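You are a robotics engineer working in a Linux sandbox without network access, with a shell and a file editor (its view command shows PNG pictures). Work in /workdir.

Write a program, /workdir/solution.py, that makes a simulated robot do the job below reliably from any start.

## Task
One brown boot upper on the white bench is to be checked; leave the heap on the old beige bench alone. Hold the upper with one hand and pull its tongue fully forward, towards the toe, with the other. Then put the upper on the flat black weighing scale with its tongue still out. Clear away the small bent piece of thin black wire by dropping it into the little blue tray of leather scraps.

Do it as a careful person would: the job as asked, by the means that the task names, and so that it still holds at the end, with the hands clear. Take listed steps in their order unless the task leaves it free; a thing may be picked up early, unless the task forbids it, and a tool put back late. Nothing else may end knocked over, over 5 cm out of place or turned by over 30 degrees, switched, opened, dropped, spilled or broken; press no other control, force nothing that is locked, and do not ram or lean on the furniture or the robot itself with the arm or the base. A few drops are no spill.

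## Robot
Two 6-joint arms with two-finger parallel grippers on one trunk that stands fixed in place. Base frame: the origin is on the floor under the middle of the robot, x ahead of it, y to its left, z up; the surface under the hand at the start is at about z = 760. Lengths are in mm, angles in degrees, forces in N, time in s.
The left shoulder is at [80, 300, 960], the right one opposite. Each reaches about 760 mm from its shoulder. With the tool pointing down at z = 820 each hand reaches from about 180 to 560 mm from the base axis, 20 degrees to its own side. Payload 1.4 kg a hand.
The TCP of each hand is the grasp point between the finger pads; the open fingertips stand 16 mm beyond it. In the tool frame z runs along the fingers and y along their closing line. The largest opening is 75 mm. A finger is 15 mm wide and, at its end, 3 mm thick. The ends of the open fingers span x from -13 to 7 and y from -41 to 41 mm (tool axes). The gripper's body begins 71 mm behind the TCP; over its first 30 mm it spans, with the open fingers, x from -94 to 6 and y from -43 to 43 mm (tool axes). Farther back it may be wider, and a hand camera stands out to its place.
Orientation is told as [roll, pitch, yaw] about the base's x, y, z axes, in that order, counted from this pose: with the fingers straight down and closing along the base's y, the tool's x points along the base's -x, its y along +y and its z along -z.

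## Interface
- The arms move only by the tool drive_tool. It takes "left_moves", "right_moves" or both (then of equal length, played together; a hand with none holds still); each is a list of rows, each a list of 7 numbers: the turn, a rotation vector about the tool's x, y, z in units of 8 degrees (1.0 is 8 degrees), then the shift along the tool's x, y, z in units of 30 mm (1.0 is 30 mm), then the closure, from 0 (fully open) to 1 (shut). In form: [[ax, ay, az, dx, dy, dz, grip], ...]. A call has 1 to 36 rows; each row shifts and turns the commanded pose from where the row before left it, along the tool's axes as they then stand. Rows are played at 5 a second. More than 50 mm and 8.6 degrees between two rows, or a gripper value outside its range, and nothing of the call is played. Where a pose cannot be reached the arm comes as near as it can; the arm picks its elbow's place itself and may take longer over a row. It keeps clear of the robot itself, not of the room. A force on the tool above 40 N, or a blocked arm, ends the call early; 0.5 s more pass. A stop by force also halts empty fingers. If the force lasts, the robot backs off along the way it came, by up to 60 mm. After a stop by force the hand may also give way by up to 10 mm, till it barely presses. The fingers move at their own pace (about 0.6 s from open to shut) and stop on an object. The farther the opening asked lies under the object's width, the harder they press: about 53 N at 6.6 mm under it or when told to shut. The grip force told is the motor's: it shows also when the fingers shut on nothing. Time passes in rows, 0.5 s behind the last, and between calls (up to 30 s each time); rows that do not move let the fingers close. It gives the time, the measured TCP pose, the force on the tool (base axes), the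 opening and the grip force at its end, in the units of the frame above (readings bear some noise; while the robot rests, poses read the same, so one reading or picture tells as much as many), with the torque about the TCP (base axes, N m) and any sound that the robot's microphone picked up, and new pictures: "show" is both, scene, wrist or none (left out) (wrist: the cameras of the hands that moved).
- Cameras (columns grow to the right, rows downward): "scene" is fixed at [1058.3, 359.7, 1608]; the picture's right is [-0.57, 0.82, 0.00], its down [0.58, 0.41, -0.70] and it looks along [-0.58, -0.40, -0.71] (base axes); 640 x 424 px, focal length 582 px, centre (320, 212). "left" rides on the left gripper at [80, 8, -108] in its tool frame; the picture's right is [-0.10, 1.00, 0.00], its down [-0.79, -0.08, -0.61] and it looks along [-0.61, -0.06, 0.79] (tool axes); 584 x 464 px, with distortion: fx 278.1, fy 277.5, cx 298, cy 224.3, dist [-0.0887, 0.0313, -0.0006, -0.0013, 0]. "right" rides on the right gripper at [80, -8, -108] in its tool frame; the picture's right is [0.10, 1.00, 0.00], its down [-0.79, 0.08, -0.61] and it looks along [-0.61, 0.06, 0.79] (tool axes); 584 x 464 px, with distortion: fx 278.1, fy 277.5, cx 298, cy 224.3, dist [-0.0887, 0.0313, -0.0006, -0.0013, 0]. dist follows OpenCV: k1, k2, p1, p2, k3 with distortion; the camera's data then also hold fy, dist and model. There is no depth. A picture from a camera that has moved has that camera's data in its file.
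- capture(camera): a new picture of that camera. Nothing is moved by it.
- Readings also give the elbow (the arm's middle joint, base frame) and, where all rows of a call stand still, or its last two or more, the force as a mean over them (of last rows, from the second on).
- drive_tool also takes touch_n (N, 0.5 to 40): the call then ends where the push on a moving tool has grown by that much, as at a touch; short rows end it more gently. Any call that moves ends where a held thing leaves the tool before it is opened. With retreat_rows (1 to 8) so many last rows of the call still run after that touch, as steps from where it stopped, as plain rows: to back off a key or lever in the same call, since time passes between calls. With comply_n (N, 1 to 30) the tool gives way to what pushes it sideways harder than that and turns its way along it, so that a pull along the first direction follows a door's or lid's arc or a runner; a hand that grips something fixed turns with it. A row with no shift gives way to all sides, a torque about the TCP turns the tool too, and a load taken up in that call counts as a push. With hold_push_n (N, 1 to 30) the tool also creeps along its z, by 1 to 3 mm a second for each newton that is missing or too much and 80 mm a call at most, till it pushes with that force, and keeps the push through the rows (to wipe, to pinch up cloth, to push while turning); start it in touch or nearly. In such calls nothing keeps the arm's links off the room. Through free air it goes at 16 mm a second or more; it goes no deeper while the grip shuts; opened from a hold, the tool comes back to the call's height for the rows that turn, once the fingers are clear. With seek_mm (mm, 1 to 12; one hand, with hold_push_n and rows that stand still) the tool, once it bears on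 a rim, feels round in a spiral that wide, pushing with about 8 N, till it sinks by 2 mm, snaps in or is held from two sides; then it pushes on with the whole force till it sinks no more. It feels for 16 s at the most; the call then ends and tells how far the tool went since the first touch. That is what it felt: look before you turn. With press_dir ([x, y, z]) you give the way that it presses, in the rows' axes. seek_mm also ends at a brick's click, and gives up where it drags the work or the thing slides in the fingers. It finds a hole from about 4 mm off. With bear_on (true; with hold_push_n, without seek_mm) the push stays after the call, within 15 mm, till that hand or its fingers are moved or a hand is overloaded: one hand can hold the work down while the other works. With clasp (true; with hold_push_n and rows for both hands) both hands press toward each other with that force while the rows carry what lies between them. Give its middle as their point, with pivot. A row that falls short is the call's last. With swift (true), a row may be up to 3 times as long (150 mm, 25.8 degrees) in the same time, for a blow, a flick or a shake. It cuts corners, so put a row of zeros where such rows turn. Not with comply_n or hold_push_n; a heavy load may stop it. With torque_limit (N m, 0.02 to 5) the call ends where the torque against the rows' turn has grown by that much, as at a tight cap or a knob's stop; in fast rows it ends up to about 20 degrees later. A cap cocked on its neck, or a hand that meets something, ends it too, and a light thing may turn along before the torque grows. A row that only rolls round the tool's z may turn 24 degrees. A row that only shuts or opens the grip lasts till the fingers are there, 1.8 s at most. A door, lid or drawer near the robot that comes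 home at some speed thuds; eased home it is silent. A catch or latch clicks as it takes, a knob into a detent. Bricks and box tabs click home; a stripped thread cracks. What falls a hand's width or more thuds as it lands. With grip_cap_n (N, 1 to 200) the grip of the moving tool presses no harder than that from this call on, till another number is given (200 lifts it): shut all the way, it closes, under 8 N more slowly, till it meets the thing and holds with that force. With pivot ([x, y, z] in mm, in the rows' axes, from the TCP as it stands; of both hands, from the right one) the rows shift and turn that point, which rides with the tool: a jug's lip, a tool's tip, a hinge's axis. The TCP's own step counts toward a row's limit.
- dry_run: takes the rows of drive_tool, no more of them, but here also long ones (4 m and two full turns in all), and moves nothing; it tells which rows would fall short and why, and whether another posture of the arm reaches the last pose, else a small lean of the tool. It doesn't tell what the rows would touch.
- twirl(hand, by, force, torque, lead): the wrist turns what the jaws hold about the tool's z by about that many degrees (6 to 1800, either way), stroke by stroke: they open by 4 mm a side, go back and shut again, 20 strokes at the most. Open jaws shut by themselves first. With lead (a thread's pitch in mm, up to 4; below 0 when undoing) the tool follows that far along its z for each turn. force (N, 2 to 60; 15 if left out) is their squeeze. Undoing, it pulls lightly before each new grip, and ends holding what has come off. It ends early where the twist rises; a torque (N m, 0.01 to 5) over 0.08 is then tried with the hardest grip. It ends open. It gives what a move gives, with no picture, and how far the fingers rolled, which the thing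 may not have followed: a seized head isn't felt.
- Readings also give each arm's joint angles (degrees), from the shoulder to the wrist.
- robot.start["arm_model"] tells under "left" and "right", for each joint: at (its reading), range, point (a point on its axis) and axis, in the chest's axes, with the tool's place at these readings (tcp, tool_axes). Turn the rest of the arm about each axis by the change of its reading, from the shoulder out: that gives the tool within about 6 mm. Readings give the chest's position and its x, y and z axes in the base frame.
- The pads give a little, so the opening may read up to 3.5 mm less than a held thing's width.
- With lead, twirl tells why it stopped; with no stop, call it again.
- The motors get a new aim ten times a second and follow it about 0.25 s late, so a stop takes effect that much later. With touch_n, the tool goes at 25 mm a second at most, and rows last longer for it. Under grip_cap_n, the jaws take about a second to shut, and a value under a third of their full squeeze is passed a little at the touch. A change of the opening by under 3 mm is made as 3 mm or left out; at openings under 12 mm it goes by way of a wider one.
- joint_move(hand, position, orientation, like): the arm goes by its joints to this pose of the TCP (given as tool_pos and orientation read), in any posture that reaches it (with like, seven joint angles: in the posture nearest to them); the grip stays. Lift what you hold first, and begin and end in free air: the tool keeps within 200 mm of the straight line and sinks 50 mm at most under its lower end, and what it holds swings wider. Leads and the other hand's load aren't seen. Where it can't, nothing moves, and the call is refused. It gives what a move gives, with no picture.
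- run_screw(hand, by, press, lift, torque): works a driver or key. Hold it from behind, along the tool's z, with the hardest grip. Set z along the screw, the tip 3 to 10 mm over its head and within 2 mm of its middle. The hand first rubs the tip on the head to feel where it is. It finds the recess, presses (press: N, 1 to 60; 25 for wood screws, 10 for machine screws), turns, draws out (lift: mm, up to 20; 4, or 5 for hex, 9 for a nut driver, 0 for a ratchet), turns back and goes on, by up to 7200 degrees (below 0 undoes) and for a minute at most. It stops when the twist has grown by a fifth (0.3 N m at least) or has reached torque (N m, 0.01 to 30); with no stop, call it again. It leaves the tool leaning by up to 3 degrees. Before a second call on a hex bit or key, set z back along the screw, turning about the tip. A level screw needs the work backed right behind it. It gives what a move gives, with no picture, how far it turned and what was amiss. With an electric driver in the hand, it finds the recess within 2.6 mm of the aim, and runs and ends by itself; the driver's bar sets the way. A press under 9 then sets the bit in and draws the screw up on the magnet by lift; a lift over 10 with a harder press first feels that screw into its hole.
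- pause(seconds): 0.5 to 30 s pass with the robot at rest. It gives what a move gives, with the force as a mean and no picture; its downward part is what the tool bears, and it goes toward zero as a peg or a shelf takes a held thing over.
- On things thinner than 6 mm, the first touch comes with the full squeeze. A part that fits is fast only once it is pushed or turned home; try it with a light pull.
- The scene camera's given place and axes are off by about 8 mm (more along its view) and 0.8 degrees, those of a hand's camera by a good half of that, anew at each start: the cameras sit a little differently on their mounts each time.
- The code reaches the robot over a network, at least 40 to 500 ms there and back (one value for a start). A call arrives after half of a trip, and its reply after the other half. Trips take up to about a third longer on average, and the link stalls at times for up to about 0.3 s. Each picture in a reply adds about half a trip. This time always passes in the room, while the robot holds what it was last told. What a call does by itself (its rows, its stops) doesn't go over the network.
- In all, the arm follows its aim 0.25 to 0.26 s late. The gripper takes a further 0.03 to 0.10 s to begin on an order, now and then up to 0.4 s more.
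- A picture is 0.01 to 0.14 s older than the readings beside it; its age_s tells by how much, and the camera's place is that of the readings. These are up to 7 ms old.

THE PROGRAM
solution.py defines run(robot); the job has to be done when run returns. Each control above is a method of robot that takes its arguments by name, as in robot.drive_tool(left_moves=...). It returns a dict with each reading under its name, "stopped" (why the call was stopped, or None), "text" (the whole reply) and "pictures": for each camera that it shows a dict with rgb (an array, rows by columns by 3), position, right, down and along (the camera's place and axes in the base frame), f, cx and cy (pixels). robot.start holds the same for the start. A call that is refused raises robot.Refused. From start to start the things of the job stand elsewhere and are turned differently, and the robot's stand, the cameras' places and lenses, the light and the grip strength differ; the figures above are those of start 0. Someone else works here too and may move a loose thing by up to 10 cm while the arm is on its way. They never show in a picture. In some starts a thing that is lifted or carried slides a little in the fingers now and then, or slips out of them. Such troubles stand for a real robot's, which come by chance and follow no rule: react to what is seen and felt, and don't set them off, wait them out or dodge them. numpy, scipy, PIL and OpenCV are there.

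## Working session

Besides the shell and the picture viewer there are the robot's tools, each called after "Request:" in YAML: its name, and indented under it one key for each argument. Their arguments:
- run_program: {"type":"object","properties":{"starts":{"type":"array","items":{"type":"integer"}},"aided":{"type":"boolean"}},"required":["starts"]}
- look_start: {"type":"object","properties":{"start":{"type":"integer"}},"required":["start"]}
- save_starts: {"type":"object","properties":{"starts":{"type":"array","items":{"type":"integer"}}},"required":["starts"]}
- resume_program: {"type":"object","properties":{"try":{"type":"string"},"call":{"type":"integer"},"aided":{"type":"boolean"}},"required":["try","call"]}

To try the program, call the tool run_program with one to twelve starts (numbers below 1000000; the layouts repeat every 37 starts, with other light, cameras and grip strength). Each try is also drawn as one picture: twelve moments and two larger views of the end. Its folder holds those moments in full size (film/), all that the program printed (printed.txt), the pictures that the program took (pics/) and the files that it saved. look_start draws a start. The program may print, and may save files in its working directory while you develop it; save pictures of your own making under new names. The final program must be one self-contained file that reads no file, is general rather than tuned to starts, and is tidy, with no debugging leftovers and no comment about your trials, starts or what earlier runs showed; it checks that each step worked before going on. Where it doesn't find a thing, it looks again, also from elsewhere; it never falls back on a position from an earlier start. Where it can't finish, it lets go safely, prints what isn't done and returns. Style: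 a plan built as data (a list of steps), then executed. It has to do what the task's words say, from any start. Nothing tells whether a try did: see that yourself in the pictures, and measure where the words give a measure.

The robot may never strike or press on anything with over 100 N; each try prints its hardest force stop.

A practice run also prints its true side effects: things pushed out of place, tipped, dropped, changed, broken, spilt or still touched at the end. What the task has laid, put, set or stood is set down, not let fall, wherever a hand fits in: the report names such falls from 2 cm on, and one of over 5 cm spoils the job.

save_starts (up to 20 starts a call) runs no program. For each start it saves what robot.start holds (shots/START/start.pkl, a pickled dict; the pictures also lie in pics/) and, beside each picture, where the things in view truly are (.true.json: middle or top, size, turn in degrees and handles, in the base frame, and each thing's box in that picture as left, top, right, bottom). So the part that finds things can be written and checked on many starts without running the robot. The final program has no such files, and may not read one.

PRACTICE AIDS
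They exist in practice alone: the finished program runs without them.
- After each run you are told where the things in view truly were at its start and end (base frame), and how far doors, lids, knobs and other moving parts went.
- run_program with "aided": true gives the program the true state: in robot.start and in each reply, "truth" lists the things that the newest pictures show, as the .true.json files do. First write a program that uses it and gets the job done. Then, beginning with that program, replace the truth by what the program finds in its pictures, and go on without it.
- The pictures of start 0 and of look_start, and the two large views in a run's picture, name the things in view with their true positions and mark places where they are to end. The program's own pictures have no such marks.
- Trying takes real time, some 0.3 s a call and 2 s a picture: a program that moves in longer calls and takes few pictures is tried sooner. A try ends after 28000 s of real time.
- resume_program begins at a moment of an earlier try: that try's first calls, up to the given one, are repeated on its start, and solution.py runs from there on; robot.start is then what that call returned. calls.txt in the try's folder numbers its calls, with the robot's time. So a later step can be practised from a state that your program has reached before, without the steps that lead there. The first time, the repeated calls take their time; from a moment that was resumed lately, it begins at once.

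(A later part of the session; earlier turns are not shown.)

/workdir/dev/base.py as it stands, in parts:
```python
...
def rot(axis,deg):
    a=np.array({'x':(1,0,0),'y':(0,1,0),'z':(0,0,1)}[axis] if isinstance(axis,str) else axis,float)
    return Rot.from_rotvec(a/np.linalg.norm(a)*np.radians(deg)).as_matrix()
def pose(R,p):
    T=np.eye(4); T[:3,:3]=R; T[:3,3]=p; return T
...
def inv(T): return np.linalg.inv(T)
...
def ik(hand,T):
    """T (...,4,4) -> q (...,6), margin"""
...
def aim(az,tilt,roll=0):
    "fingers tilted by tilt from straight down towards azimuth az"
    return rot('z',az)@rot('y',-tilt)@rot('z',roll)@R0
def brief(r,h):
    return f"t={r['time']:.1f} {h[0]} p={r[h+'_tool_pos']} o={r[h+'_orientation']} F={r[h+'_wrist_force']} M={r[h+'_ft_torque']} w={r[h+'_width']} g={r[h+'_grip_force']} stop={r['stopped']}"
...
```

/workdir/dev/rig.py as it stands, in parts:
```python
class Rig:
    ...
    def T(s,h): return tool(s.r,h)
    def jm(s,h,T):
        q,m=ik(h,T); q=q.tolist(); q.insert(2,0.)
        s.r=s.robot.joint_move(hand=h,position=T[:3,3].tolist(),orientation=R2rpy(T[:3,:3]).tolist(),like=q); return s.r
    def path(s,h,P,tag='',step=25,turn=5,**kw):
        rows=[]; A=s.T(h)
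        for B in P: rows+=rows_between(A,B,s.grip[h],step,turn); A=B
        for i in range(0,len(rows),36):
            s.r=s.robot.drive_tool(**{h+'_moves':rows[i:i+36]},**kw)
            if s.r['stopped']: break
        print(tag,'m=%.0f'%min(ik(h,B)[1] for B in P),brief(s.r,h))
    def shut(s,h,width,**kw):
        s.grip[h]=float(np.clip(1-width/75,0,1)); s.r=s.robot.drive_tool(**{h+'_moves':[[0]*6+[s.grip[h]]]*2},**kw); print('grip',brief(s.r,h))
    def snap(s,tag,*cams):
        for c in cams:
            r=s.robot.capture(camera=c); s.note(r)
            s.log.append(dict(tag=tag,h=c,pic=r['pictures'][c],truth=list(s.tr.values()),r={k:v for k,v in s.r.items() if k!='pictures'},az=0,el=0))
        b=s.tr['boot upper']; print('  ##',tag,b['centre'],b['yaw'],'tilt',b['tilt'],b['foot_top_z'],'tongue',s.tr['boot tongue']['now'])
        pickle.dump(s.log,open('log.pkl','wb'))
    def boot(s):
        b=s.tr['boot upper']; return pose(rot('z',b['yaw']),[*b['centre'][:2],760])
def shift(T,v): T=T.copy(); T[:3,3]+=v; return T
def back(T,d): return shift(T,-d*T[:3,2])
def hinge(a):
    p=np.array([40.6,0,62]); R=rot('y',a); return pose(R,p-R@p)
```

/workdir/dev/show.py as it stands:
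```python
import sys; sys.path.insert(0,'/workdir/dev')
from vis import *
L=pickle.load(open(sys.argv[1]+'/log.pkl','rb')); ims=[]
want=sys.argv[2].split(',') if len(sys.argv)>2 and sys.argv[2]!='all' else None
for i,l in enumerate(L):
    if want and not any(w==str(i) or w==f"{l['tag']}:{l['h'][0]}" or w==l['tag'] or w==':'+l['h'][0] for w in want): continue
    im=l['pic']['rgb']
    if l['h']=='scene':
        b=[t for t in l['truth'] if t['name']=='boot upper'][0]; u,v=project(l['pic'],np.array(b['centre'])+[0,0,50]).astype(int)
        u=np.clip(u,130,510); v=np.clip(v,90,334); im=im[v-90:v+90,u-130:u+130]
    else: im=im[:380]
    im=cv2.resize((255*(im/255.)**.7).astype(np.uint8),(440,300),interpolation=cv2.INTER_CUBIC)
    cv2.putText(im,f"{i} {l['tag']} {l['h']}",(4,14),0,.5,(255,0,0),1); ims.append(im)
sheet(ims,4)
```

Request:
run_program:
  starts: [19]
  aided: true

```text
start 19: the program ran to its end; ended at 56 s after 65 calls; force stops 4, the hardest at 40 N; side effects: none; picture: runs/005_start19/film.png
truly, at the start (base frame, mm): boot upper middle [499.0, 21.0, 827.0], turned -8.0 degrees; boot tongue middle [501.0, 19.0, 869.0], turned to -0.0 degrees (shut 0.0, open 75.0); kitchen scale pan top [551.0, 260.0, 778.0], turned -90.0 degrees; bent wire tie middle [501.0, -169.0, 774.0], turned -165.0 degrees; scrap tray middle [646.0, -179.0, 777.0], turned -119.0 degrees; strip of arrow stickers middle [313.0, -195.0, 764.0], its own corners [[298.0, -106.0, 760.0], [282.0, -280.0, 760.0], [325.0, -284.0, 771.0], [341.0, -110.0, 771.0]], 89% lying open; kitchen scale tare button middle [447.0, 205.0, 779.0], slid to -0.0 (shut 0.0, open 2.0); long white string middle [419.0, -336.0, 761.0]; kitchen scale middle [533.0,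 260.0, 769.0], turned -90.0 degrees
truly, at the end (base frame, mm): boot upper middle [581.0, 31.0, 827.0], turned -7.0 degrees; boot tongue middle [583.0, 29.0, 869.0], turned to -0.0 degrees (shut 0.0, open 75.0); kitchen scale pan top [551.0, 260.0, 778.0], turned -90.0 degrees; bent wire tie middle [501.0, -169.0, 774.0], turned -165.0 degrees; scrap tray middle [646.0, -179.0, 777.0], turned -119.0 degrees; leather offcut middle [614.0, -163.0, 765.0], turned -120.0 degrees; kitchen scale tare button middle [447.0, 205.0, 779.0], slid to -0.0 (shut 0.0, open 2.0); leather offcut middle [632.0, -181.0, 765.0], turned -118.0 degrees; leather offcut middle [656.0, -186.0, 765.0], turned -128.0 degrees; leather offcut middle [674.0, -204.0, 765.0], turned -111.0 degrees; kitchen scale middle [533.0, 260.0, 769.0], turned -90.0 degrees; strip of arrow stickers middle [313.0, -195.0, 764.0], its own corners [[298.0, -106.0, 760.0], [282.0, -280.0, 760.0], [325.0, -284.0, 771.0], [341.0, -110.0, 771.0]], 89% lying open; white string scrap middle [741.0, -339.0, 762.0]; long white string middle [419.0, -336.0, 761.0]; zero key middle [610.0, 383.0, 816.0], slid to -0.0 (shut 0.0, open 6.0); count key middle [610.0, 415.0, 816.0], slid to -0.0 (shut 0.0, open 6.0)
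truly, parts that move: boot tongue turns from 0 (shut) to 75 (open) degrees: -0 at the start, -0 to -0 on the way, -0 at the end; kitchen scale tare button slides from 0 (shut) to 2 (open) mm: -0 at the start, -0 to -0 on the way, -0 at the end; zero key slides from 0 (shut) to 6 (open) mm: -0 at the start, -0 to -0 on the way, -0 at the end; count key slides from 0 (shut) to 6 (open) mm: -0 at the start, -0 to -0 on the way, -0 at the end
, -120.4] F=[11.4, 0.9, -1.3] M=[-0.03, 0.08, 0.0] w=0.0 g=0.0 stop=stopped in row 2 (right hand): the force on the tool passed its limit at 40 N (the readings are from after the stop); the commanded pose is now the measured one
      t=36.8 l p=[392.9, 66.0, 860.3] o=[-0.2, -9.2, -132.9] F=[-0.2, 0.0, -0.5] M=[-0.04, 0.0, 0.03] w=0.0 g=39.4 stop=stopped in row 2 (right hand): the force on the tool passed its limit at 40 N (the readings are from after the stop); the commanded pose is now the measured one
  ## pull 60 [581.0, 31.0, 827.0] -7.0 tilt 0 [760.0, 894.0] tongue -0.0
pull 75 m=-232 t=38.9 r p=[592.5, -66.9, 908.9] o=[-32.2, 54.2, -123.4] F=[-1.5, -1.1, -7.2] M=[0.08, 0.06, -0.01] w=0.0 g=0.1 stop=stopped in row 2 (right hand): the force on the tool passed its limit at 40 N (the readings are from after the stop); the commanded pose is now the measured one
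      t=38.9 l p=[392.8, 65.8, 860.2] o=[-0.2, -9.2, -132.9] F=[-1.1, -0.1, -0.2] M=[-0.01, -0.01, 0.0] w=0.0 g=39.5 stop=stopped in row 2 (right hand): the force on the tool passed its limit at 40 N (the readings are from after the stop); the commanded pose is now the measured one
  ## pull 75 [581.0, 31.0, 827.0] -7.0 tilt 0 [760.0, 894.0] tongue -0.0
pull 82 m=-247 t=40.7 r p=[595.0, -68.4, 914.0] o=[-31.4, 54.7, -122.8] F=[2.4, 1.0, -2.2] M=[0.04, 0.03, -0.03] w=0.0 g=0.0 stop=stopped in row 2 (right hand): the force on the tool passed its limit at 40 N (the readings are from after the stop); the commanded pose is now the measured one
      t=40.7 l p=[393.0, 65.8, 860.6] o=[-0.2, -9.2, -132.9] F=[0.0, 0.4, 0.3] M=[0.0, 0.02, 0.0] w=0.0 g=38.9 stop=stopped in row 2 (right hand): the force on the tool passed its limit at 40 N (the readings are from after the stop); the commanded pose is now the measured one
  ## pull 82 [581.0, 31.0, 827.0] -7.0 tilt 0 [760.0, 894.0] tongue -0.0
grip t=43.1 r p=[593.6, -68.6, 910.2] o=[-32.2, 54.3, -123.5] F=[-7.2, 0.6, -4.0] M=[-0.03, 0.03, -0.05] w=49.5 g=0.0 stop=None
  ## let go [581.0, 31.0, 827.0] -7.0 tilt 0 [760.0, 894.0] tongue -0.0
 m=-25 t=44.5 r p=[595.3, -74.0, 899.1] o=[-31.4, 54.4, -122.9] F=[-1.4, 0.3, -1.6] M=[-0.1, -0.06, -0.01] w=49.5 g=0.0 stop=stopped in row 2 (right hand): the force on the tool passed its limit at 40 N (the readings are from after the stop); the commanded pose is now the measured one
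  ## away [581.0, 31.0, 827.0] -7.0 tilt 0 [760.0, 894.0] tongue -0.0
  ## later [581.0, 31.0, 827.0] -7.0 tilt 0 [760.0, 894.0] tongue -0.0
```

```bash
cd /workdir; head -24 runs/005_start19/printed.txt | cut -c1-230; python3 dev/show.py runs/005_start19 start,pre,near,at,held
```

```text
  ## start [499.0, 21.0, 827.0] -8.0 tilt 0 [760.0, 894.0] tongue -0.0
  ## pre [499.0, 21.0, 827.0] -8.0 tilt 0 [760.0, 894.0] tongue -0.0
grip t=4.6 l p=[378.4, 61.9, 990.9] o=[0.4, -10.0, -98.0] F=[-3.6, 2.4, -2.6] M=[0.0, -0.04, 0.03] w=49.9 g=0.1 stop=None
 m=24 t=6.0 l p=[379.7, 46.2, 911.3] o=[0.5, -10.2, -98.0] F=[2.2, -1.6, 2.1] M=[0.06, 0.0, -0.04] w=49.9 g=0.1 stop=None
  ## near [581.0, 31.0, 827.0] -7.0 tilt 0 [760.0, 894.0] tongue -0.0
down m=34 t=8.9 l p=[375.7, 37.4, 860.6] o=[-0.1, -10.1, -98.0] F=[0.2, 0.4, 1.7] M=[0.07, 0.03, -0.06] w=49.9 g=0.2 stop=None
  ## at [581.0, 31.0, 827.0] -7.0 tilt 0 [760.0, 894.0] tongue -0.0
grip t=10.8 l p=[375.0, 37.3, 858.8] o=[-0.3, -10.1, -97.9] F=[1.3, -0.3, 1.1] M=[-0.02, -0.01, -0.02] w=0.0 g=39.0 stop=None
  ## held [581.0, 31.0, 827.0] -7.0 tilt 0 [760.0, 894.0] tongue -0.0
[1.0, 0.2, 0.4]
lift m=28 t=14.2 l p=[372.5, 39.9, 876.9] o=[-1.7, -9.2, -97.7] F=[0.4, -0.5, -2.8] M=[-0.04, -0.02, 0.0] w=0.0 g=39.6 stop=None
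  ## lifted [581.0, 31.0, 827.0] -7.0 tilt 0 [760.0, 894.0] tongue -0.0
lift m=24 t=15.9 l p=[372.9, 40.0, 896.6] o=[-1.7, -9.2, -97.7] F=[-1.8, 1.5, -2.6] M=[-0.04, -0.04, 0.03] w=0.0 g=39.3 stop=None
  ## lifted [581.0, 31.0, 827.0] -7.0 tilt 0 [760.0, 894.0] tongue -0.0
turn m=18 t=18.8 l p=[393.8, 65.1, 900.8] o=[-1.0, -9.3, -132.8] F=[6.1, -5.9, 0.6] M=[-0.04, -0.02, 0.05] w=0.0 g=39.2 stop=None
  ## turned [581.0, 31.0, 827.0] -7.0 tilt 0 [760.0, 894.0] tongue -0.0
lower m=22 t=21.3 l p=[393.6, 65.7, 860.8] o=[-0.1, -9.2, -133.0] F=[-1.2, 0.4, 0.8] M=[-0.01, 0.05, 0.02] w=0.0 g=39.5 stop=None
  ## down [581.0, 31.0, 827.0] -7.0 tilt 0 [760.0, 894.0] tongue -0.0
[array(-321.01038916), array(-244.27615386), array(-273.59044946), array(-192.57627783)]
  ## pre tongue [581.0, 31.0, 827.0] -7.0 tilt 0 [760.0, 894.0] tongue -0.0
grip t=25.1 r p=[558.3, -80.4, 970.8] o=[0.6, 59.7, -96.9] F=[-1.0, 0.3, 0.3] M=[-0.07, -0.03, -0.01] w=55.0 g=0.1 stop=None
to tongue m=-15 t=26.3 r p=[557.7, -68.1, 966.0] o=[1.6, 60.0, -95.2] F=[-7.9, -0.5, -0.6] M=[-0.01, -0.09, 0.04] w=55.0 g=0.1 stop=None
  ## at tongue [581.0, 31.0, 827.0] -7.0 tilt 0 [760.0, 894.0] tongue -0.0
grip t=30.4 r p=[559.6, -67.1, 966.8] o=[2.0, 60.0, -94.7] F=[-0.9, -1.6, 1.6] M=[0.0, -0.05, 0.0] w=0.0 g=10.7 stop=None
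```

View /workdir/viz/a.png

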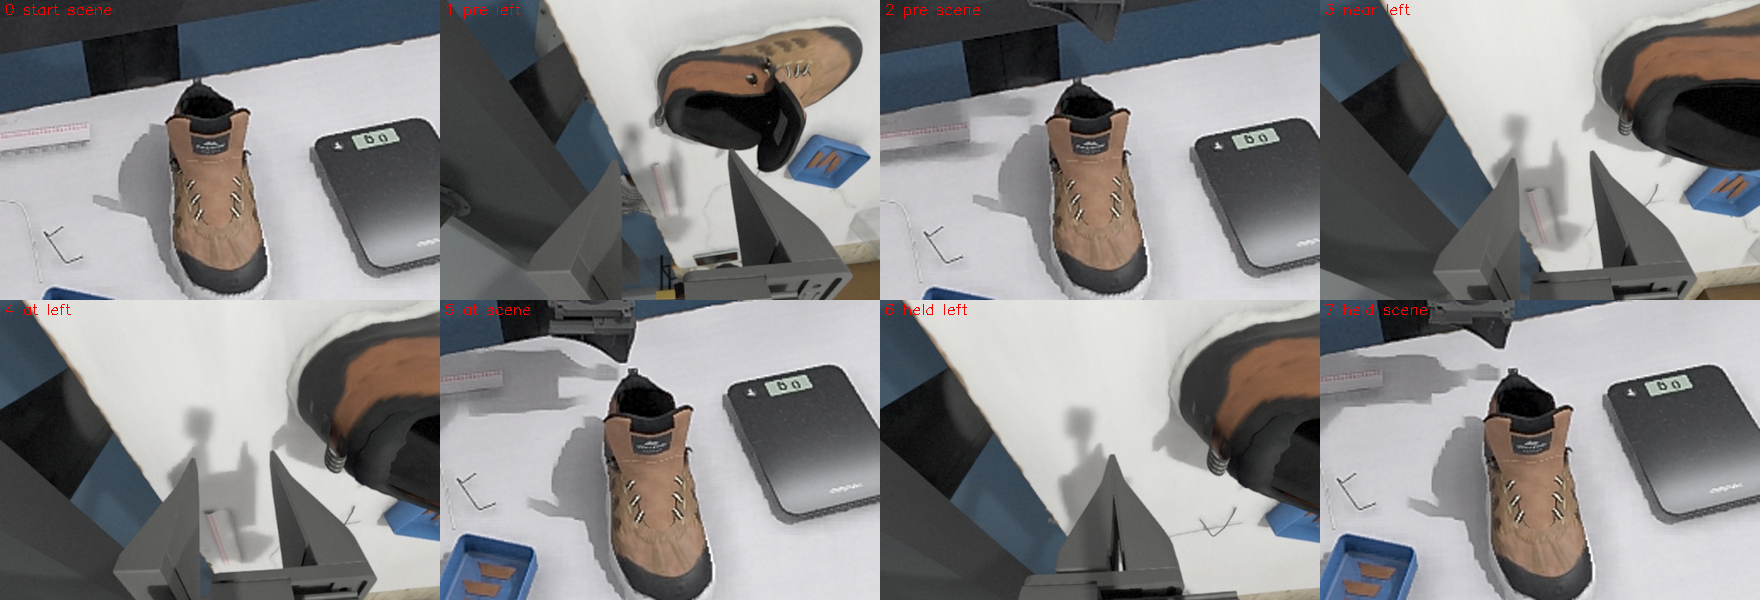

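```bash
cd /workdir; cat >> dev/rig.py <<'E'
def best_pull(h,B,tilts=(-60,-45,-30,-15,0,15,30,45,60),z=152):
    out=[]
    for t in tilts:
        for r in (0,180):
            c=pose(aim(90,t,r),[-8,-10*np.sin(np.radians(t)),z])
            out.append((min([float(ik(h,B@hinge(a)@c)[1]) for a in (0,25,50,80)]+[float(ik(h,back(B@c,80))[1])]),t,r,c))
    out.sort(key=lambda o:-o[0]); return out
def take(g,h,local,width=50,pre=120):
    for k in range(3):
        B=g.boot(); G=B@local
        if ik(h,G)[1]<2: print('unreachable',ik(h,G)); return False
        if k==0: g.jm(h,back(G,pre)); g.shut(h,width)
        else: g.path(h,[back(g.T(h),50),back(G,pre)])
        g.snap('pre',h,'scene'); g.path(h,[back(G,45)]); g.snap('near',h,'scene')
        if np.abs(g.boot()-B).max()<3: break
    g.path(h,[G],'down',touch_n=10); g.snap('at',h,'scene')
    g.shut(h,0); g.snap('held',h,'scene'); return True
E
python3 - <<'E'
import sys; sys.path.insert(0,'/workdir/dev')
exec(open('dev/base.py').read()); exec(open('dev/rig.py').read())
for x,y in ((420,0),(460,0),(500,0),(460,-60)):
  for yaw in (0,-30,-60,-90,-120,-150,180):
    print(x,y,yaw,[(round(o[0]),o[1],o[2]) for o in best_pull('right',pose(rot('z',yaw),[x,y,760]))[:5]])
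E
```

```text
420 0 0 [(-76, 60, 180), (-121, 45, 180), (-158, 60, 0), (-163, 30, 180), (-196, 45, 0)]
420 0 -30 [(7, 60, 0), (-45, 45, 180), (-53, 30, 180), (-59, 60, 180), (-61, 45, 0)]
420 0 -60 [(18, 45, 0), (15, 60, 0), (8, 30, 0), (-33, 15, 0), (-50, 30, 180)]
420 0 -90 [(15, 30, 0), (3, 15, 0), (-2, 45, 0), (-14, 30, 180), (-16, 60, 0)]
420 0 -120 [(-3, 60, 180), (-12, 45, 180), (-16, 15, 0), (-20, 0, 180), (-20, 30, 180)]
420 0 -150 [(-13, -30, 0), (-18, -45, 0), (-19, -15, 0), (-20, -15, 180), (-23, 0, 0)]
420 0 180 [(1, -30, 180), (-2, -15, 180), (-7, -15, 0), (-14, -45, 180), (-17, -30, 0)]
460 0 0 [(-115, 60, 180), (-160, 45, 180), (-197, 60, 0), (-201, 30, 180), (-234, 45, 0)]
460 0 -30 [(7, 60, 0), (-42, 45, 180), (-57, 60, 180), (-83, 30, 180), (-104, 45, 0)]
460 0 -60 [(22, 60, 0), (17, 45, 0), (7, 30, 0), (-53, 30, 180), (-54, 45, 180)]
460 0 -90 [(22, 30, 0), (6, 45, 0), (-7, 60, 0), (-11, 15, 0), (-18, 30, 180)]
460 0 -120 [(-1, 60, 180), (-8, 45, 180), (-11, 30, 0), (-12, 30, 180), (-15, 15, 180)]
460 0 -150 [(-33, -30, 0), (-34, -15, 0), (-37, -45, 0), (-37, -30, 180), (-39, -45, 180)]
460 0 180 [(2, -30, 180), (-3, -15, 0), (-10, -45, 180), (-11, -30, 0), (-12, -60, 0)]
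500 0 0 [(-155, 60, 180), (-199, 45, 180), (-236, 60, 0), (-240, 30, 180), (-273, 45, 0)]
500 0 -30 [(7, 60, 0), (-56, 60, 180), (-63, 45, 180), (-123, 30, 180), (-145, 45, 0)]
500 0 -60 [(29, 60, 0), (17, 45, 0), (7, 30, 0), (-56, 30, 180), (-57, 45, 180)]
500 0 -90 [(23, 30, 0), (13, 45, 0), (1, 60, 0), (-22, 30, 180), (-25, 45, 180)]
500 0 -120 [(2, 60, 180), (-3, 45, 180), (-5, 30, 180), (-8, 45, 0), (-9, 60, 0)]
500 0 -150 [(-67, -15, 0), (-69, -30, 0), (-70, 0, 0), (-70, -30, 180), (-71, -15, 180)]
500 0 180 [(-3, -60, 0), (-4, -30, 0), (-4, -45, 180), (-6, -45, 0), (-9, -30, 180)]
460 -60 0 [(-107, 60, 180), (-149, 45, 180), (-186, 60, 0), (-188, 30, 180), (-220, 45, 0)]
460 -60 -30 [(3, 60, 0), (-49, 45, 180), (-58, 60, 180), (-81, 30, 180), (-113, 45, 0)]
460 -60 -60 [(24, 60, 0), (11, 45, 0), (1, 30, 0), (-60, 15, 180), (-60, 0, 180)]
460 -60 -90 [(23, 30, 0), (8, 45, 0), (7, 15, 0), (-8, 60, 0), (-24, 30, 180)]
460 -60 -120 [(-8, 15, 0), (-13, 30, 0), (-13, 0, 180), (-14, 60, 180), (-17, 15, 180)]
460 -60 -150 [(-19, 0, 180), (-20, -15, 0), (-20, 15, 180), (-21, 0, 0), (-22, -30, 0)]
460 -60 180 [(-6, -15, 180), (-10, -30, 180), (-12, 0, 0), (-15, -15, 0), (-16, -60, 0)]
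```

```bash
cd /workdir; cat > dev/e3.py <<'E'
def run(robot):
    g=Rig(robot); g.jm('right',pose(aim(0,20),[320,-330,1050])); g.snap('start','scene')
    h='left'; loc=pose(aim(-90,10,0),[-124,0,100])
    if not take(g,h,loc): return
    print(robot.pause(seconds=1)[h+'_wrist_force'])
    g.path(h,[shift(g.T(h),[0,0,30])],'lift',step=8); g.snap('lifted',h,'scene')
    g.path(h,[shift(g.T(h),[0,0,20])],'lift',step=8); g.snap('lifted',h,'scene')
    W=pose(rot('z',-62),[470,-10,760])@loc
    g.path(h,[shift(W,[0,0,45])],'turn',step=8,turn=4); g.snap('turned',h,'scene')
    g.path(h,[W],'lower',step=8); g.snap('down',h,'scene')
    B=g.boot(); h='right'
    o=best_pull(h,B); print([(round(x[0]),x[1],x[2]) for x in o[:4]]); G=B@o[0][3]
    if o[0][0]<2: return
    g.jm(h,back(G,90)); g.snap('pre tongue',h,'scene')
    g.shut(h,55); g.path(h,[G],'to tongue',touch_n=10); g.snap('at tongue',h,'left','scene')
    g.shut(h,0,grip_cap_n=20); g.snap('pinched',h,'scene')
    G=g.T(h)
    for a in (15,30,45,60,75,82):
        g.path(h,[B@hinge(a)@inv(B)@G],f'pull {a}',step=8,turn=4); print('     ',brief(g.r,'left')); g.snap(f'pull {a}','left','scene')
    g.shut(h,50); g.snap('let go',h,'scene'); g.path(h,[back(g.T(h),80)]); g.snap('away',h,'left','scene')
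    robot.pause(seconds=10); g.snap('later','scene')
E
cat dev/base.py dev/rig.py dev/e3.py > solution.py
```

```text
(no output)
```

Request:
run_program:
  starts: [26]
  aided: true

```text
start 26: the program ran to its end; ended at 66 s after 66 calls; force stops 0; side effects: upper held is still touched; picture: runs/006_start26/film.png
truly, at the start (base frame, mm): boot upper middle [459.0, 10.0, 827.0], turned -10.0 degrees; boot tongue middle [461.0, 8.0, 869.0], turned to -0.0 degrees (shut 0.0, open 75.0); kitchen scale pan top [534.0, 210.0, 778.0], turned -90.0 degrees; bent wire tie middle [400.0, -216.0, 774.0], turned 125.0 degrees; scrap tray middle [709.0, -209.0, 777.0], turned 172.0 degrees; strip of arrow stickers middle [313.0, -245.0, 764.0], its own corners [[298.0, -156.0, 760.0], [282.0, -330.0, 760.0], [325.0, -334.0, 771.0], [341.0, -160.0, 771.0]], 89% lying open; kitchen scale tare button middle [430.0, 155.0, 779.0], slid to -0.0 (shut 0.0, open 2.0); kitchen scale middle [516.0, 210.0, 769.0], turned -90.0 degrees; long white string middle [419.0, -386.0, 761.0]; zero key middle [610.0, 333.0, 816.0], slid to -0.0 (shut 0.0, open 6.0); count key middle [610.0, 365.0, 816.0], slid to -0.0 (shut 0.0, open 6.0)
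truly, at the end (base frame, mm): boot upper middle [472.0, -10.0, 861.0], turned -60.0 degrees; boot tongue middle [472.0, -15.0, 903.0], turned to -0.0 degrees (shut 0.0, open 75.0); kitchen scale pan top [534.0, 210.0, 778.0], turned -90.0 degrees; bent wire tie middle [400.0, -216.0, 774.0], turned 125.0 degrees; scrap tray middle [709.0, -209.0, 777.0], turned 172.0 degrees; kitchen scale tare button middle [430.0, 155.0, 779.0], slid to -0.0 (shut 0.0, open 2.0); strip of arrow stickers middle [313.0, -245.0, 764.0], its own corners [[298.0, -156.0, 760.0], [282.0, -330.0, 760.0], [325.0, -334.0, 771.0], [341.0, -160.0, 771.0]], 89% lying open; kitchen scale middle [516.0, 210.0, 769.0], turned -90.0 degrees; long white string middle [419.0, -386.0, 761.0]; leather offcut middle [696.0, -244.0, 765.0], turned -180.0 degrees; leather offcut middle [702.0, -197.0, 765.0], turned 174.0 degrees; leather offcut middle [707.0, -221.0, 765.0], turned 163.0 degrees; leather offcut middle [712.0, -174.0, 765.0], turned 172.0 degrees; zero key middle [610.0, 333.0, 816.0], slid to -0.0 (shut 0.0, open 6.0); count key middle [610.0, 365.0, 816.0], slid to -0.0 (shut 0.0, open 6.0); white string scrap middle [741.0, -389.0, 762.0]
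truly, parts that move: boot tongue turns from 0 (shut) to 75 (open) degrees: -0 at the start, -0 to -0 on the way, -0 at the end; kitchen scale tare button slides from 0 (shut) to 2 (open) mm: -0 at the start, -0 to -0 on the way, -0 at the end; zero key slides from 0 (shut) to 6 (open) mm: -0 at the start, -0 to -0 on the way, -0 at the end; count key slides from 0 (shut) to 6 (open) mm: -0 at the start, -0 to -0 on the way, -0 at the end
9.0, 936.0] tongue -0.0
pull 15 m=45 t=38.7 r p=[430.2, -58.9, 923.3] o=[25.3, -54.5, 7.5] F=[4.2, 2.3, -0.6] M=[-0.06, 0.04, -0.04] w=0.0 g=0.1 stop=None
      t=38.7 l p=[411.9, 100.8, 901.2] o=[0.1, -7.9, -148.3] F=[-0.4, -0.4, -1.2] M=[0.2, 0.04, -0.01] w=33.6 g=55.3 stop=None
  ## pull 15 [474.0, -10.0, 863.0] -60.0 tilt 3 [789.0, 936.0] tongue -0.0
pull 30 m=44 t=40.8 r p=[443.4, -83.2, 935.2] o=[47.6, -48.0, -10.5] F=[-1.7, 0.5, 0.7] M=[-0.01, -0.01, -0.06] w=0.0 g=0.1 stop=None
      t=40.8 l p=[412.0, 100.8, 900.9] o=[0.1, -7.9, -148.3] F=[-0.1, 0.1, -0.8] M=[0.18, 0.05, 0.01] w=33.6 g=55.0 stop=None
  ## pull 30 [474.0, -10.0, 862.0] -60.0 tilt 3 [789.0, 936.0] tongue -0.0
pull 45 m=44 t=43.0 r p=[451.3, -107.2, 918.0] o=[61.0, -36.1, -19.1] F=[-4.4, 0.3, 0.2] M=[-0.05, -0.05, -0.05] w=0.0 g=0.1 stop=None
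      t=43.0 l p=[411.9, 100.8, 900.8] o=[0.0, -7.9, -148.3] F=[0.0, -0.5, -0.5] M=[0.16, 0.01, 0.02] w=33.4 g=55.3 stop=None
  ## pull 45 [473.0, -10.0, 862.0] -60.0 tilt 3 [788.0, 936.0] tongue -0.0
pull 60 m=37 t=45.2 r p=[467.9, -127.3, 911.7] o=[72.8, -24.9, -25.3] F=[-5.3, -0.9, 2.2] M=[-0.09, 0.0, -0.07] w=0.0 g=0.1 stop=None
      t=45.2 l p=[411.7, 100.9, 900.7] o=[0.0, -8.0, -148.3] F=[0.2, 0.3, -1.3] M=[0.15, 0.08, 0.03] w=33.4 g=55.6 stop=None
  ## pull 60 [473.0, -10.0, 862.0] -60.0 tilt 3 [788.0, 936.0] tongue -0.0
pull 75 m=27 t=47.3 r p=[477.5, -146.7, 893.9] o=[82.0, -13.2, -28.0] F=[-4.8, 1.0, 3.2] M=[0.01, 0.02, -0.04] w=0.0 g=0.0 stop=None
      t=47.3 l p=[411.6, 100.9, 900.5] o=[0.0, -8.0, -148.3] F=[0.4, 0.6, -0.1] M=[0.18, 0.04, 0.01] w=33.4 g=55.0 stop=None
  ## pull 75 [473.0, -10.0, 862.0] -60.0 tilt 3 [788.0, 936.0] tongue -0.0
pull 82 m=16 t=49.1 r p=[479.6, -153.6, 886.3] o=[85.9, -7.2, -29.1] F=[-2.0, 0.3, 1.9] M=[-0.06, 0.0, -0.02] w=0.0 g=0.2 stop=None
      t=49.1 l p=[411.6, 100.9, 900.4] o=[0.0, -8.0, -148.3] F=[-0.8, 0.7, -0.8] M=[0.22, 0.04, 0.03] w=33.4 g=54.7 stop=None
  ## pull 82 [473.0, -10.0, 862.0] -60.0 tilt 3 [788.0, 936.0] tongue -0.0
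grip t=51.5 r p=[479.7, -154.0, 886.1] o=[85.9, -7.1, -29.2] F=[-0.6, 0.2, 2.2] M=[-0.02, 0.03, -0.03] w=50.4 g=0.0 stop=None
  ## let go [473.0, -10.0, 862.0] -60.0 tilt 3 [788.0, 935.0] tongue -0.0
 m=13 t=53.6 r p=[442.7, -223.6, 884.8] o=[85.9, -6.4, -29.1] F=[4.4, 0.6, -3.7] M=[-0.01, 0.04, -0.08] w=50.4 g=0.0 stop=None
  ## away [473.0, -10.0, 861.0] -60.0 tilt 3 [787.0, 935.0] tongue -0.0
  ## later [472.0, -10.0, 861.0] -60.0 tilt 3 [787.0, 935.0] tongue -0.0
```

```bash
cd /workdir; d=$(ls -d runs/*start26|tail -1); head -36 $d/printed.txt | cut -c1-200; python3 dev/show.py $d "at,held:l,lifted:s,turned:s,down:s,at tongue:r,at tongue:l,pinched:r,pull 45:l,pull 82:l,away"
```

```text
  ## start [459.0, 10.0, 827.0] -10.0 tilt 0 [760.0, 894.0] tongue -0.0
grip t=4.3 l p=[339.7, 52.0, 980.7] o=[0.6, -10.1, -100.1] F=[-2.4, 2.5, -1.0] M=[0.01, -0.04, 0.02] w=49.9 g=0.0 stop=None
  ## pre [459.0, 10.0, 827.0] -10.0 tilt 0 [760.0, 894.0] tongue -0.0
 m=29 t=6.5 l p=[339.9, 39.7, 907.6] o=[0.3, -10.0, -100.0] F=[1.0, -0.8, 1.5] M=[0.05, 0.05, 0.0] w=49.9 g=0.1 stop=None
  ## near [459.0, 10.0, 827.0] -10.0 tilt 0 [760.0, 894.0] tongue -0.0
down m=37 t=9.9 l p=[337.4, 33.0, 862.9] o=[-0.1, -9.9, -99.9] F=[-0.5, 1.5, 2.9] M=[-0.11, -0.02, -0.04] w=49.9 g=0.1 stop=None
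  ## at [459.0, 10.0, 827.0] -10.0 tilt 0 [760.0, 894.0] tongue -0.0
grip t=11.8 l p=[335.5, 32.9, 862.0] o=[-0.7, -10.1, -99.9] F=[2.7, -1.4, 4.5] M=[0.06, 0.24, -0.01] w=33.6 g=55.7 stop=None
  ## held [464.0, 6.0, 827.0] -11.0 tilt 0 [760.0, 894.0] tongue -0.0
[1.5, -0.4, 3.1]
lift m=30 t=15.7 l p=[329.1, 38.9, 873.9] o=[-3.2, -8.7, -99.3] F=[-2.6, 2.8, -3.4] M=[0.06, 0.15, 0.02] w=33.6 g=55.6 stop=None
  ## lifted [455.0, 12.0, 833.0] -11.0 tilt 3 [758.0, 907.0] tongue -0.0
lift m=27 t=17.6 l p=[328.4, 38.4, 890.5] o=[-3.4, -8.5, -99.4] F=[0.1, 0.0, -4.9] M=[0.07, 0.11, -0.01] w=33.6 g=55.1 stop=None
  ## lifted [454.0, 13.0, 848.0] -11.0 tilt 3 [773.0, 923.0] tongue -0.0
turn m=-3 t=21.8 l p=[405.3, 94.2, 915.0] o=[0.6, -9.7, -149.7] F=[-0.7, -0.7, -1.9] M=[0.22, 0.11, 0.03] w=33.6 g=55.1 stop=None
  ## turned [463.0, -20.0, 877.0] -62.0 tilt 2 [806.0, 948.0] tongue -0.0
lower m=-3 t=23.8 l p=[408.4, 93.5, 902.1] o=[1.0, -9.3, -149.8] F=[0.9, -0.3, -0.6] M=[0.19, 0.15, -0.04] w=33.6 g=55.3 stop=None
  ## down [466.0, -21.0, 865.0] -62.0 tilt 1 [795.0, 935.0] tongue -0.0
[(21, 60, 0), (17, 45, 0), (7, 30, 0), (-53, 30, 180)]
  ## pre tongue [466.0, -21.0, 865.0] -62.0 tilt 1 [795.0, 935.0] tongue -0.0
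grip t=27.8 r p=[387.2, -53.9, 962.4] o=[0.1, -60.6, 28.0] F=[0.4, -0.2, 2.2] M=[-0.04, 0.01, 0.01] w=55.0 g=0.1 stop=None
to tongue m=53 t=31.2 r p=[417.2, -36.4, 913.4] o=[-0.5, -56.8, 28.8] F=[2.8, 2.4, 0.2] M=[-0.04, 0.08, -0.01] w=55.0 g=0.0 stop=stopped in row 3 (right hand): the force on the tool changed by as much
  ## at tongue [474.0, -10.0, 863.0] -60.0 tilt 3 [789.0, 937.0] tongue -0.0
grip t=36.5 r p=[417.5, -35.9, 914.0] o=[-0.4, -57.2, 28.7] F=[1.6, 0.4, -1.1] M=[0.06, 0.02, 0.0] w=0.0 g=0.1 stop=None
  ## pinched [474.0, -10.0, 863.0] -60.0 tilt 3 [789.0, 936.0] tongue -0.0
pull 15 m=45 t=38.7 r p=[430.2, -58.9, 923.3] o=[25.3, -54.5, 7.5] F=[4.2, 2.3, -0.6] M=[-0.06, 0.04, -0.04] w=0.0 g=0.1 stop=None
      t=38.7 l p=[411.9, 100.8, 901.2] o=[0.1, -7.9, -148.3] F=[-0.4, -0.4, -1.2] M=[0.2, 0.04, -0.01] w=33.6 g=55.3 stop=None
  ## pull 15 [474.0, -10.0, 863.0] -60.0 tilt 3 [789.0, 936.0] tongue -0.0
pull 30 m=44 t=40.8 r p=[443.4, -83.2, 935.2] o=[47.6, -48.0, -10.5] F=[-1.7, 0.5, 0.7] M=[-0.01, -0.01, -0.06] w=0.0 g=0.1 stop=None
      t=40.8 l p=[412.0, 100.8, 900.9] o=[0.1, -7.9, -148.3] F=[-0.1, 0.1, -0.8] M=[0.18, 0.05, 0.01] w=33.6 g=55.0 stop=None
  ## pull 30 [474.0, -10.0, 862.0] -60.0 tilt 3 [789.0, 936.0] tongue -0.0
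pull 45 m=44 t=43.0 r p=[451.3, -107.2, 918.0] o=[61.0, -36.1, -19.1] F=[-4.4, 0.3, 0.2] M=[-0.05, -0.05, -0.05] w=0.0 g=0.1 stop=None
      t=43.0 l p=[411.9, 100.8, 900.8] o=[0.0, -7.9, -148.3] F=[0.0, -0.5, -0.5] M=[0.16, 0.01, 0.02] w=33.4 g=55.3 stop=None
  ## pull 45 [473.0, -10.0, 862.0] -60.0 tilt 3 [788.0, 936.0] tongue -0.0
pull 60 m=37 t=45.2 r p=[467.9, -127.3, 911.7] o=[72.8, -24.9, -25.3] F=[-5.3, -0.9, 2.2] M=[-0.09, 0.0, -0.07] w=0.0 g=0.1 stop=None
      t=45.2 l p=[411.7, 100.9, 900.7] o=[0.0, -8.0, -148.3] F=[0.2, 0.3, -1.3] M=[0.15, 0.08, 0.03] w=33.4 g=55.6 stop=None
```

View /workdir/viz/a.png

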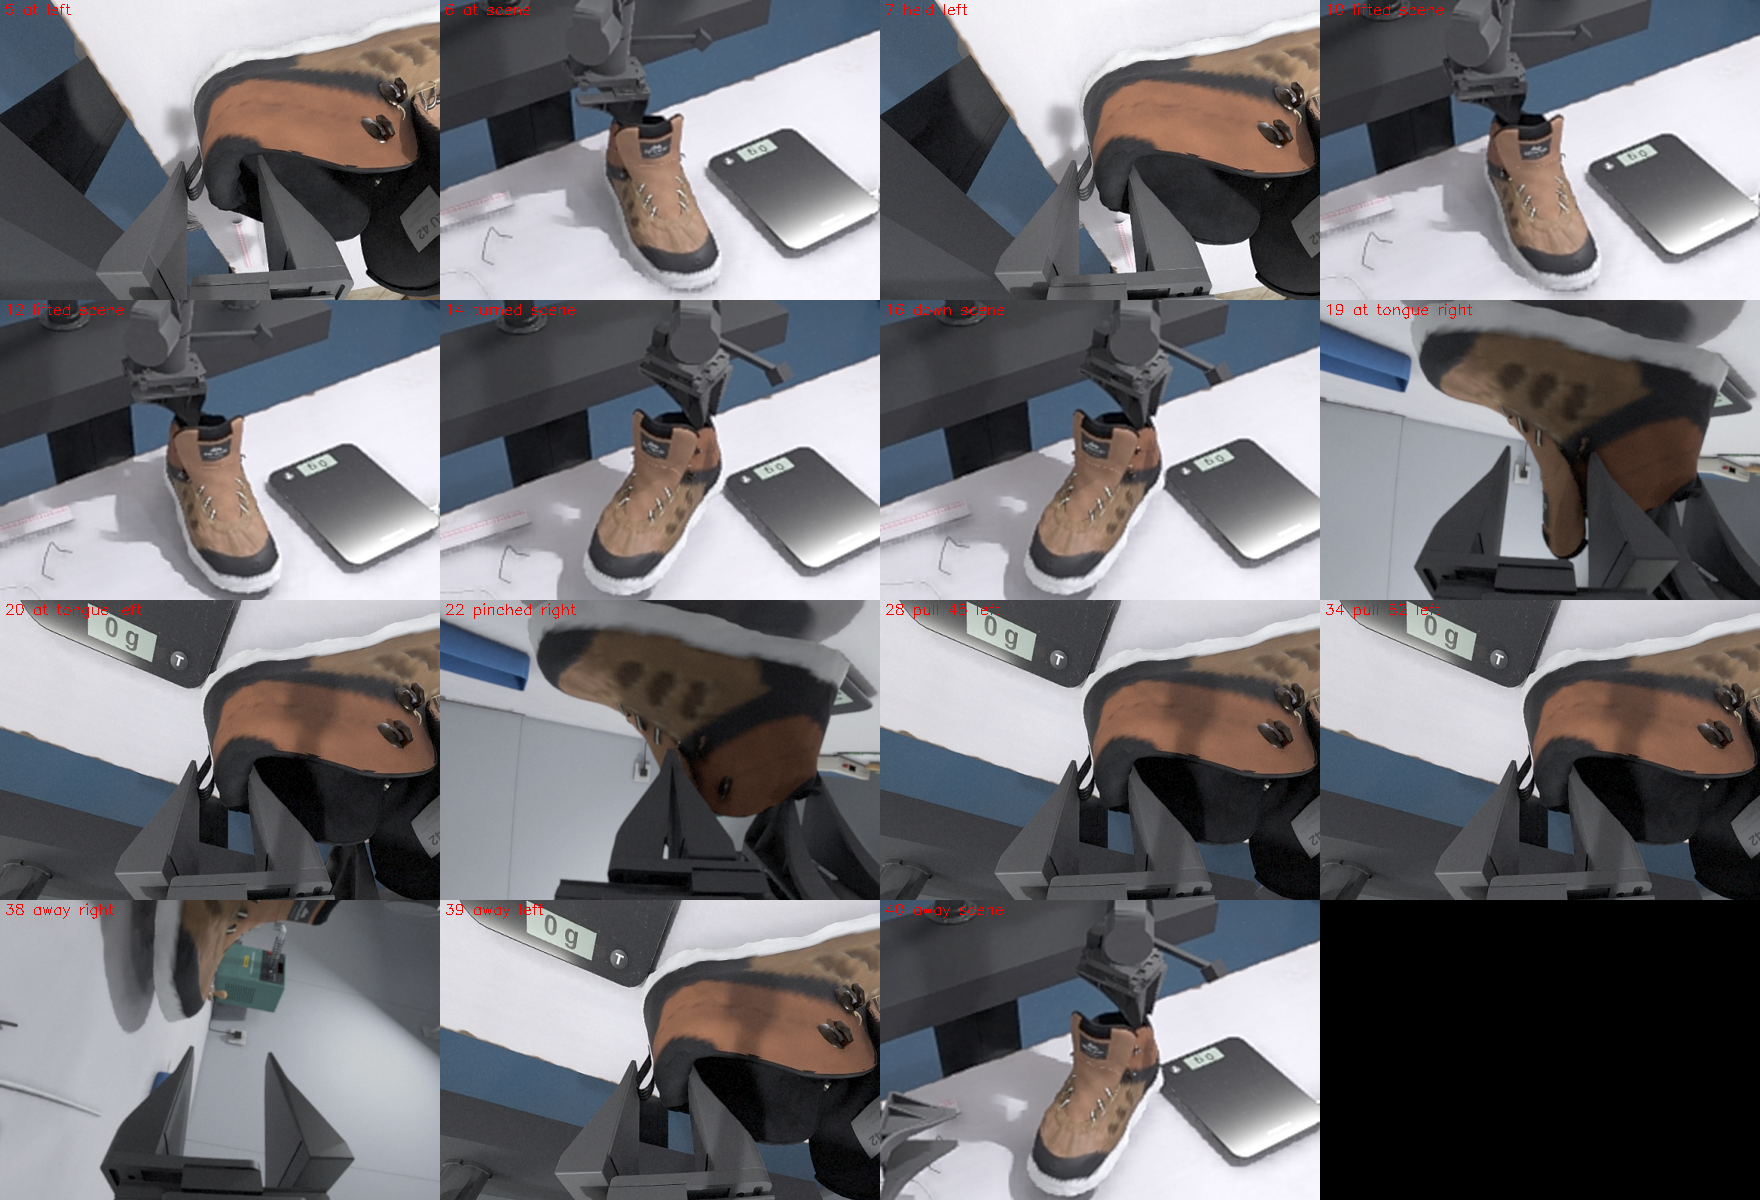

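```bash
cd /workdir; python3 - <<'E'
import sys; sys.path.insert(0,'/workdir/dev')
exec(open('dev/base.py').read()); exec(open('dev/rig.py').read())
loc=pose(aim(-90,10,0),[-124,0,100])
for x,y,yaw in ((470,-10,-62),(500,-30,-50),(520,-30,-50),(520,-50,-62),(480,-50,-50)):
    B=pose(rot('z',yaw),[x,y,760]); print(x,y,yaw,ik('left',B@loc),[(round(o[0]),o[1],o[2]) for o in best_pull('right',B)[:3]])
E
sed -i 's/W=pose(rot(.z.,-62),\[470,-10,760\])@loc/W=pose(rot("z",-52),[520,-30,760])@loc/' dev/e3.py; sed -i "s/g.path(h,\[B@hinge(a)@inv(B)@G\],f'pull {a}',step=8,turn=4); print('     ',brief(g.r,'left'));/g.path(h,[B@hinge(a)@inv(B)@G],f'pull {a}',step=8,turn=4);/" dev/e3.py; cat dev/base.py dev/rig.py dev/e3.py > solution.py
```

```text
470 -10 -62 (array([  31.44422098,   32.9517961 ,   88.44195567,   63.72858385,
         81.40005104, -120.94118236]), array(-2.94118236)) [(22, 60, 0), (18, 45, 0), (8, 30, 0)]
500 -30 -50 (array([  34.97503876,   38.62536324,   79.10870836,   64.88315257,
         80.34520308, -105.24603427]), array(12.75396573)) [(19, 60, 0), (7, 45, 0), (-53, 30, 180)]
520 -30 -50 (array([  33.49120508,   42.67553196,   72.23327188,   67.95963209,
         80.4162133 , -106.74930539]), array(11.25069461)) [(19, 60, 0), (7, 45, 0), (-52, 30, 180)]
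520 -50 -62 (array([  32.44390095,   48.26621838,   62.46196291,   74.24276828,
         81.31211022, -119.93393671]), array(-1.93393671)) [(28, 60, 0), (14, 45, 0), (-16, 30, 0)]
480 -50 -50 (array([  38.75768581,   37.51157494,   80.95653706,   63.50074039,
         80.19380059, -101.41122818]), array(16.58877182)) [(17, 60, 0), (6, 45, 0), (-52, 30, 180)]
```

Request:
run_program:
  starts: [26]
  aided: true

```text
start 26: the program ran to its end; ended at 68 s after 66 calls; force stops 0; side effects: upper held is still touched; picture: runs/007_start26/film.png
truly, at the start (base frame, mm): boot upper middle [459.0, 10.0, 827.0], turned -10.0 degrees; boot tongue middle [461.0, 8.0, 869.0], turned to -0.0 degrees (shut 0.0, open 75.0); kitchen scale pan top [534.0, 210.0, 778.0], turned -90.0 degrees; bent wire tie middle [400.0, -216.0, 774.0], turned 125.0 degrees; scrap tray middle [709.0, -209.0, 777.0], turned 172.0 degrees; strip of arrow stickers middle [313.0, -245.0, 764.0], its own corners [[298.0, -156.0, 760.0], [282.0, -330.0, 760.0], [325.0, -334.0, 771.0], [341.0, -160.0, 771.0]], 89% lying open; kitchen scale tare button middle [430.0, 155.0, 779.0], slid to -0.0 (shut 0.0, open 2.0); kitchen scale middle [516.0, 210.0, 769.0], turned -90.0 degrees; long white string middle [419.0, -386.0, 761.0]; zero key middle [610.0, 333.0, 816.0], slid to -0.0 (shut 0.0, open 6.0); count key middle [610.0, 365.0, 816.0], slid to -0.0 (shut 0.0, open 6.0)
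truly, at the end (base frame, mm): boot upper middle [531.0, -31.0, 829.0], turned -52.0 degrees; boot tongue middle [533.0, -38.0, 874.0], turned to 3.7 degrees (shut 0.0, open 75.0); kitchen scale pan top [534.0, 210.0, 778.0], turned -90.0 degrees; bent wire tie middle [400.0, -216.0, 774.0], turned 125.0 degrees; scrap tray middle [709.0, -209.0, 777.0], turned 172.0 degrees; kitchen scale tare button middle [430.0, 155.0, 779.0], slid to -0.0 (shut 0.0, open 2.0); kitchen scale middle [516.0, 210.0, 769.0], turned -90.0 degrees; leather offcut middle [696.0, -244.0, 765.0], turned -180.0 degrees; leather offcut middle [707.0, -221.0, 765.0], turned 163.0 degrees; leather offcut middle [702.0, -197.0, 765.0], turned 174.0 degrees; long white string middle [419.0, -386.0, 761.0]; leather offcut middle [712.0, -174.0, 765.0], turned 172.0 degrees; strip of arrow stickers middle [313.0, -245.0, 764.0], its own corners [[298.0, -156.0, 760.0], [282.0, -330.0, 760.0], [325.0, -334.0, 771.0], [341.0, -160.0, 771.0]], 89% lying open; white string scrap middle [741.0, -389.0, 762.0]; zero key middle [610.0, 333.0, 816.0], slid to -0.0 (shut 0.0, open 6.0); count key middle [610.0, 365.0, 816.0], slid to -0.0 (shut 0.0, open 6.0)
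truly, parts that move: boot tongue turns from 0 (shut) to 75 (open) degrees: -0 at the start, -0 to 4.1 on the way, 3.7 at the end; kitchen scale tare button slides from 0 (shut) to 2 (open) mm: -0 at the start, -0 to -0 on the way, -0 at the end; zero key slides from 0 (shut) to 6 (open) mm: -0 at the start, -0 to -0 on the way, -0 at the end; count key slides from 0 (shut) to 6 (open) mm: -0 at the start, -0 to -0 on the way, -0 at the end
 180), (-58, 60, 180)]
  ## pre tongue [519.0, -41.0, 829.0] -54.0 tilt 1 [758.0, 899.0] tongue -0.0
grip t=29.0 r p=[446.7, -85.5, 964.1] o=[-0.6, -60.9, 36.3] F=[-0.2, -1.0, 2.4] M=[0.01, 0.0, -0.02] w=55.0 g=0.1 stop=None
to tongue m=61 t=32.0 r p=[473.3, -63.6, 932.9] o=[0.1, -59.8, 36.3] F=[1.9, 0.1, 0.2] M=[0.01, 0.02, 0.03] w=55.0 g=0.1 stop=stopped in row 3 (right hand): the force on the tool changed by as much as was asked; the commanded pose now lies on the row's line, as far along as the tool got
  ## at tongue [529.0, -32.0, 829.0] -53.0 tilt 2 [758.0, 900.0] tongue -0.0
grip t=37.5 r p=[470.6, -61.2, 934.3] o=[1.4, -59.8, 35.5] F=[0.9, 1.6, 0.1] M=[0.03, 0.08, 0.01] w=0.0 g=0.6 stop=None
  ## pinched [532.0, -30.0, 829.0] -52.0 tilt 2 [758.0, 900.0] tongue 4.0
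pull 15 m=57 t=40.1 r p=[488.1, -89.9, 943.7] o=[27.5, -56.8, 12.5] F=[-2.9, 0.3, 1.4] M=[-0.13, -0.02, -0.04] w=0.0 g=0.9 stop=None
  ## pull 15 [532.0, -31.0, 829.0] -52.0 tilt 2 [758.0, 900.0] tongue 4.0
pull 30 m=49 t=42.5 r p=[507.1, -112.4, 944.2] o=[50.0, -48.2, -4.9] F=[-8.0, -0.5, -1.5] M=[-0.08, -0.1, -0.03] w=0.0 g=1.5 stop=None
  ## pull 30 [532.0, -31.0, 829.0] -52.0 tilt 2 [758.0, 900.0] tongue 4.0
pull 45 m=37 t=44.8 r p=[526.0, -137.5, 939.3] o=[64.1, -37.3, -14.6] F=[-3.6, 0.0, 1.4] M=[-0.06, 0.07, -0.04] w=0.0 g=0.7 stop=None
  ## pull 45 [532.0, -31.0, 829.0] -52.0 tilt 2 [758.0, 900.0] tongue 4.0
pull 60 m=26 t=47.2 r p=[543.9, -159.6, 923.0] o=[74.8, -25.2, -20.3] F=[-4.3, 0.9, 1.0] M=[-0.07, 0.03, -0.05] w=0.0 g=1.2 stop=None
  ## pull 60 [532.0, -31.0, 829.0] -52.0 tilt 2 [758.0, 900.0] tongue 3.9
pull 75 m=18 t=49.6 r p=[558.6, -179.8, 903.8] o=[83.8, -12.9, -23.1] F=[-4.3, -0.1, 2.2] M=[-0.03, 0.01, -0.03] w=0.0 g=1.0 stop=None
  ## pull 75 [532.0, -31.0, 829.0] -52.0 tilt 2 [758.0, 900.0] tongue 3.9
pull 82 m=15 t=51.6 r p=[562.8, -187.4, 892.0] o=[87.0, -6.9, -23.4] F=[-2.5, 0.4, 3.5] M=[-0.06, 0.03, 0.01] w=0.0 g=1.3 stop=None
  ## pull 82 [532.0, -31.0, 829.0] -52.0 tilt 2 [758.0, 900.0] tongue 3.9
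grip t=53.8 r p=[562.4, -187.6, 890.3] o=[86.8, -6.5, -23.3] F=[-2.6, 0.4, 2.0] M=[-0.05, 0.01, -0.01] w=49.7 g=0.1 stop=None
  ## let go [532.0, -31.0, 829.0] -52.0 tilt 2 [758.0, 900.0] tongue 3.9
 m=6 t=56.0 r p=[533.2, -261.4, 885.1] o=[86.5, -5.4, -23.5] F=[5.0, -1.0, -3.2] M=[-0.04, 0.01, -0.07] w=49.7 g=0.1 stop=None
  ## away [532.0, -31.0, 829.0] -52.0 tilt 2 [758.0, 900.0] tongue 3.8
  ## later [531.0, -31.0, 829.0] -52.0 tilt 2 [759.0, 900.0] tongue 3.7
```

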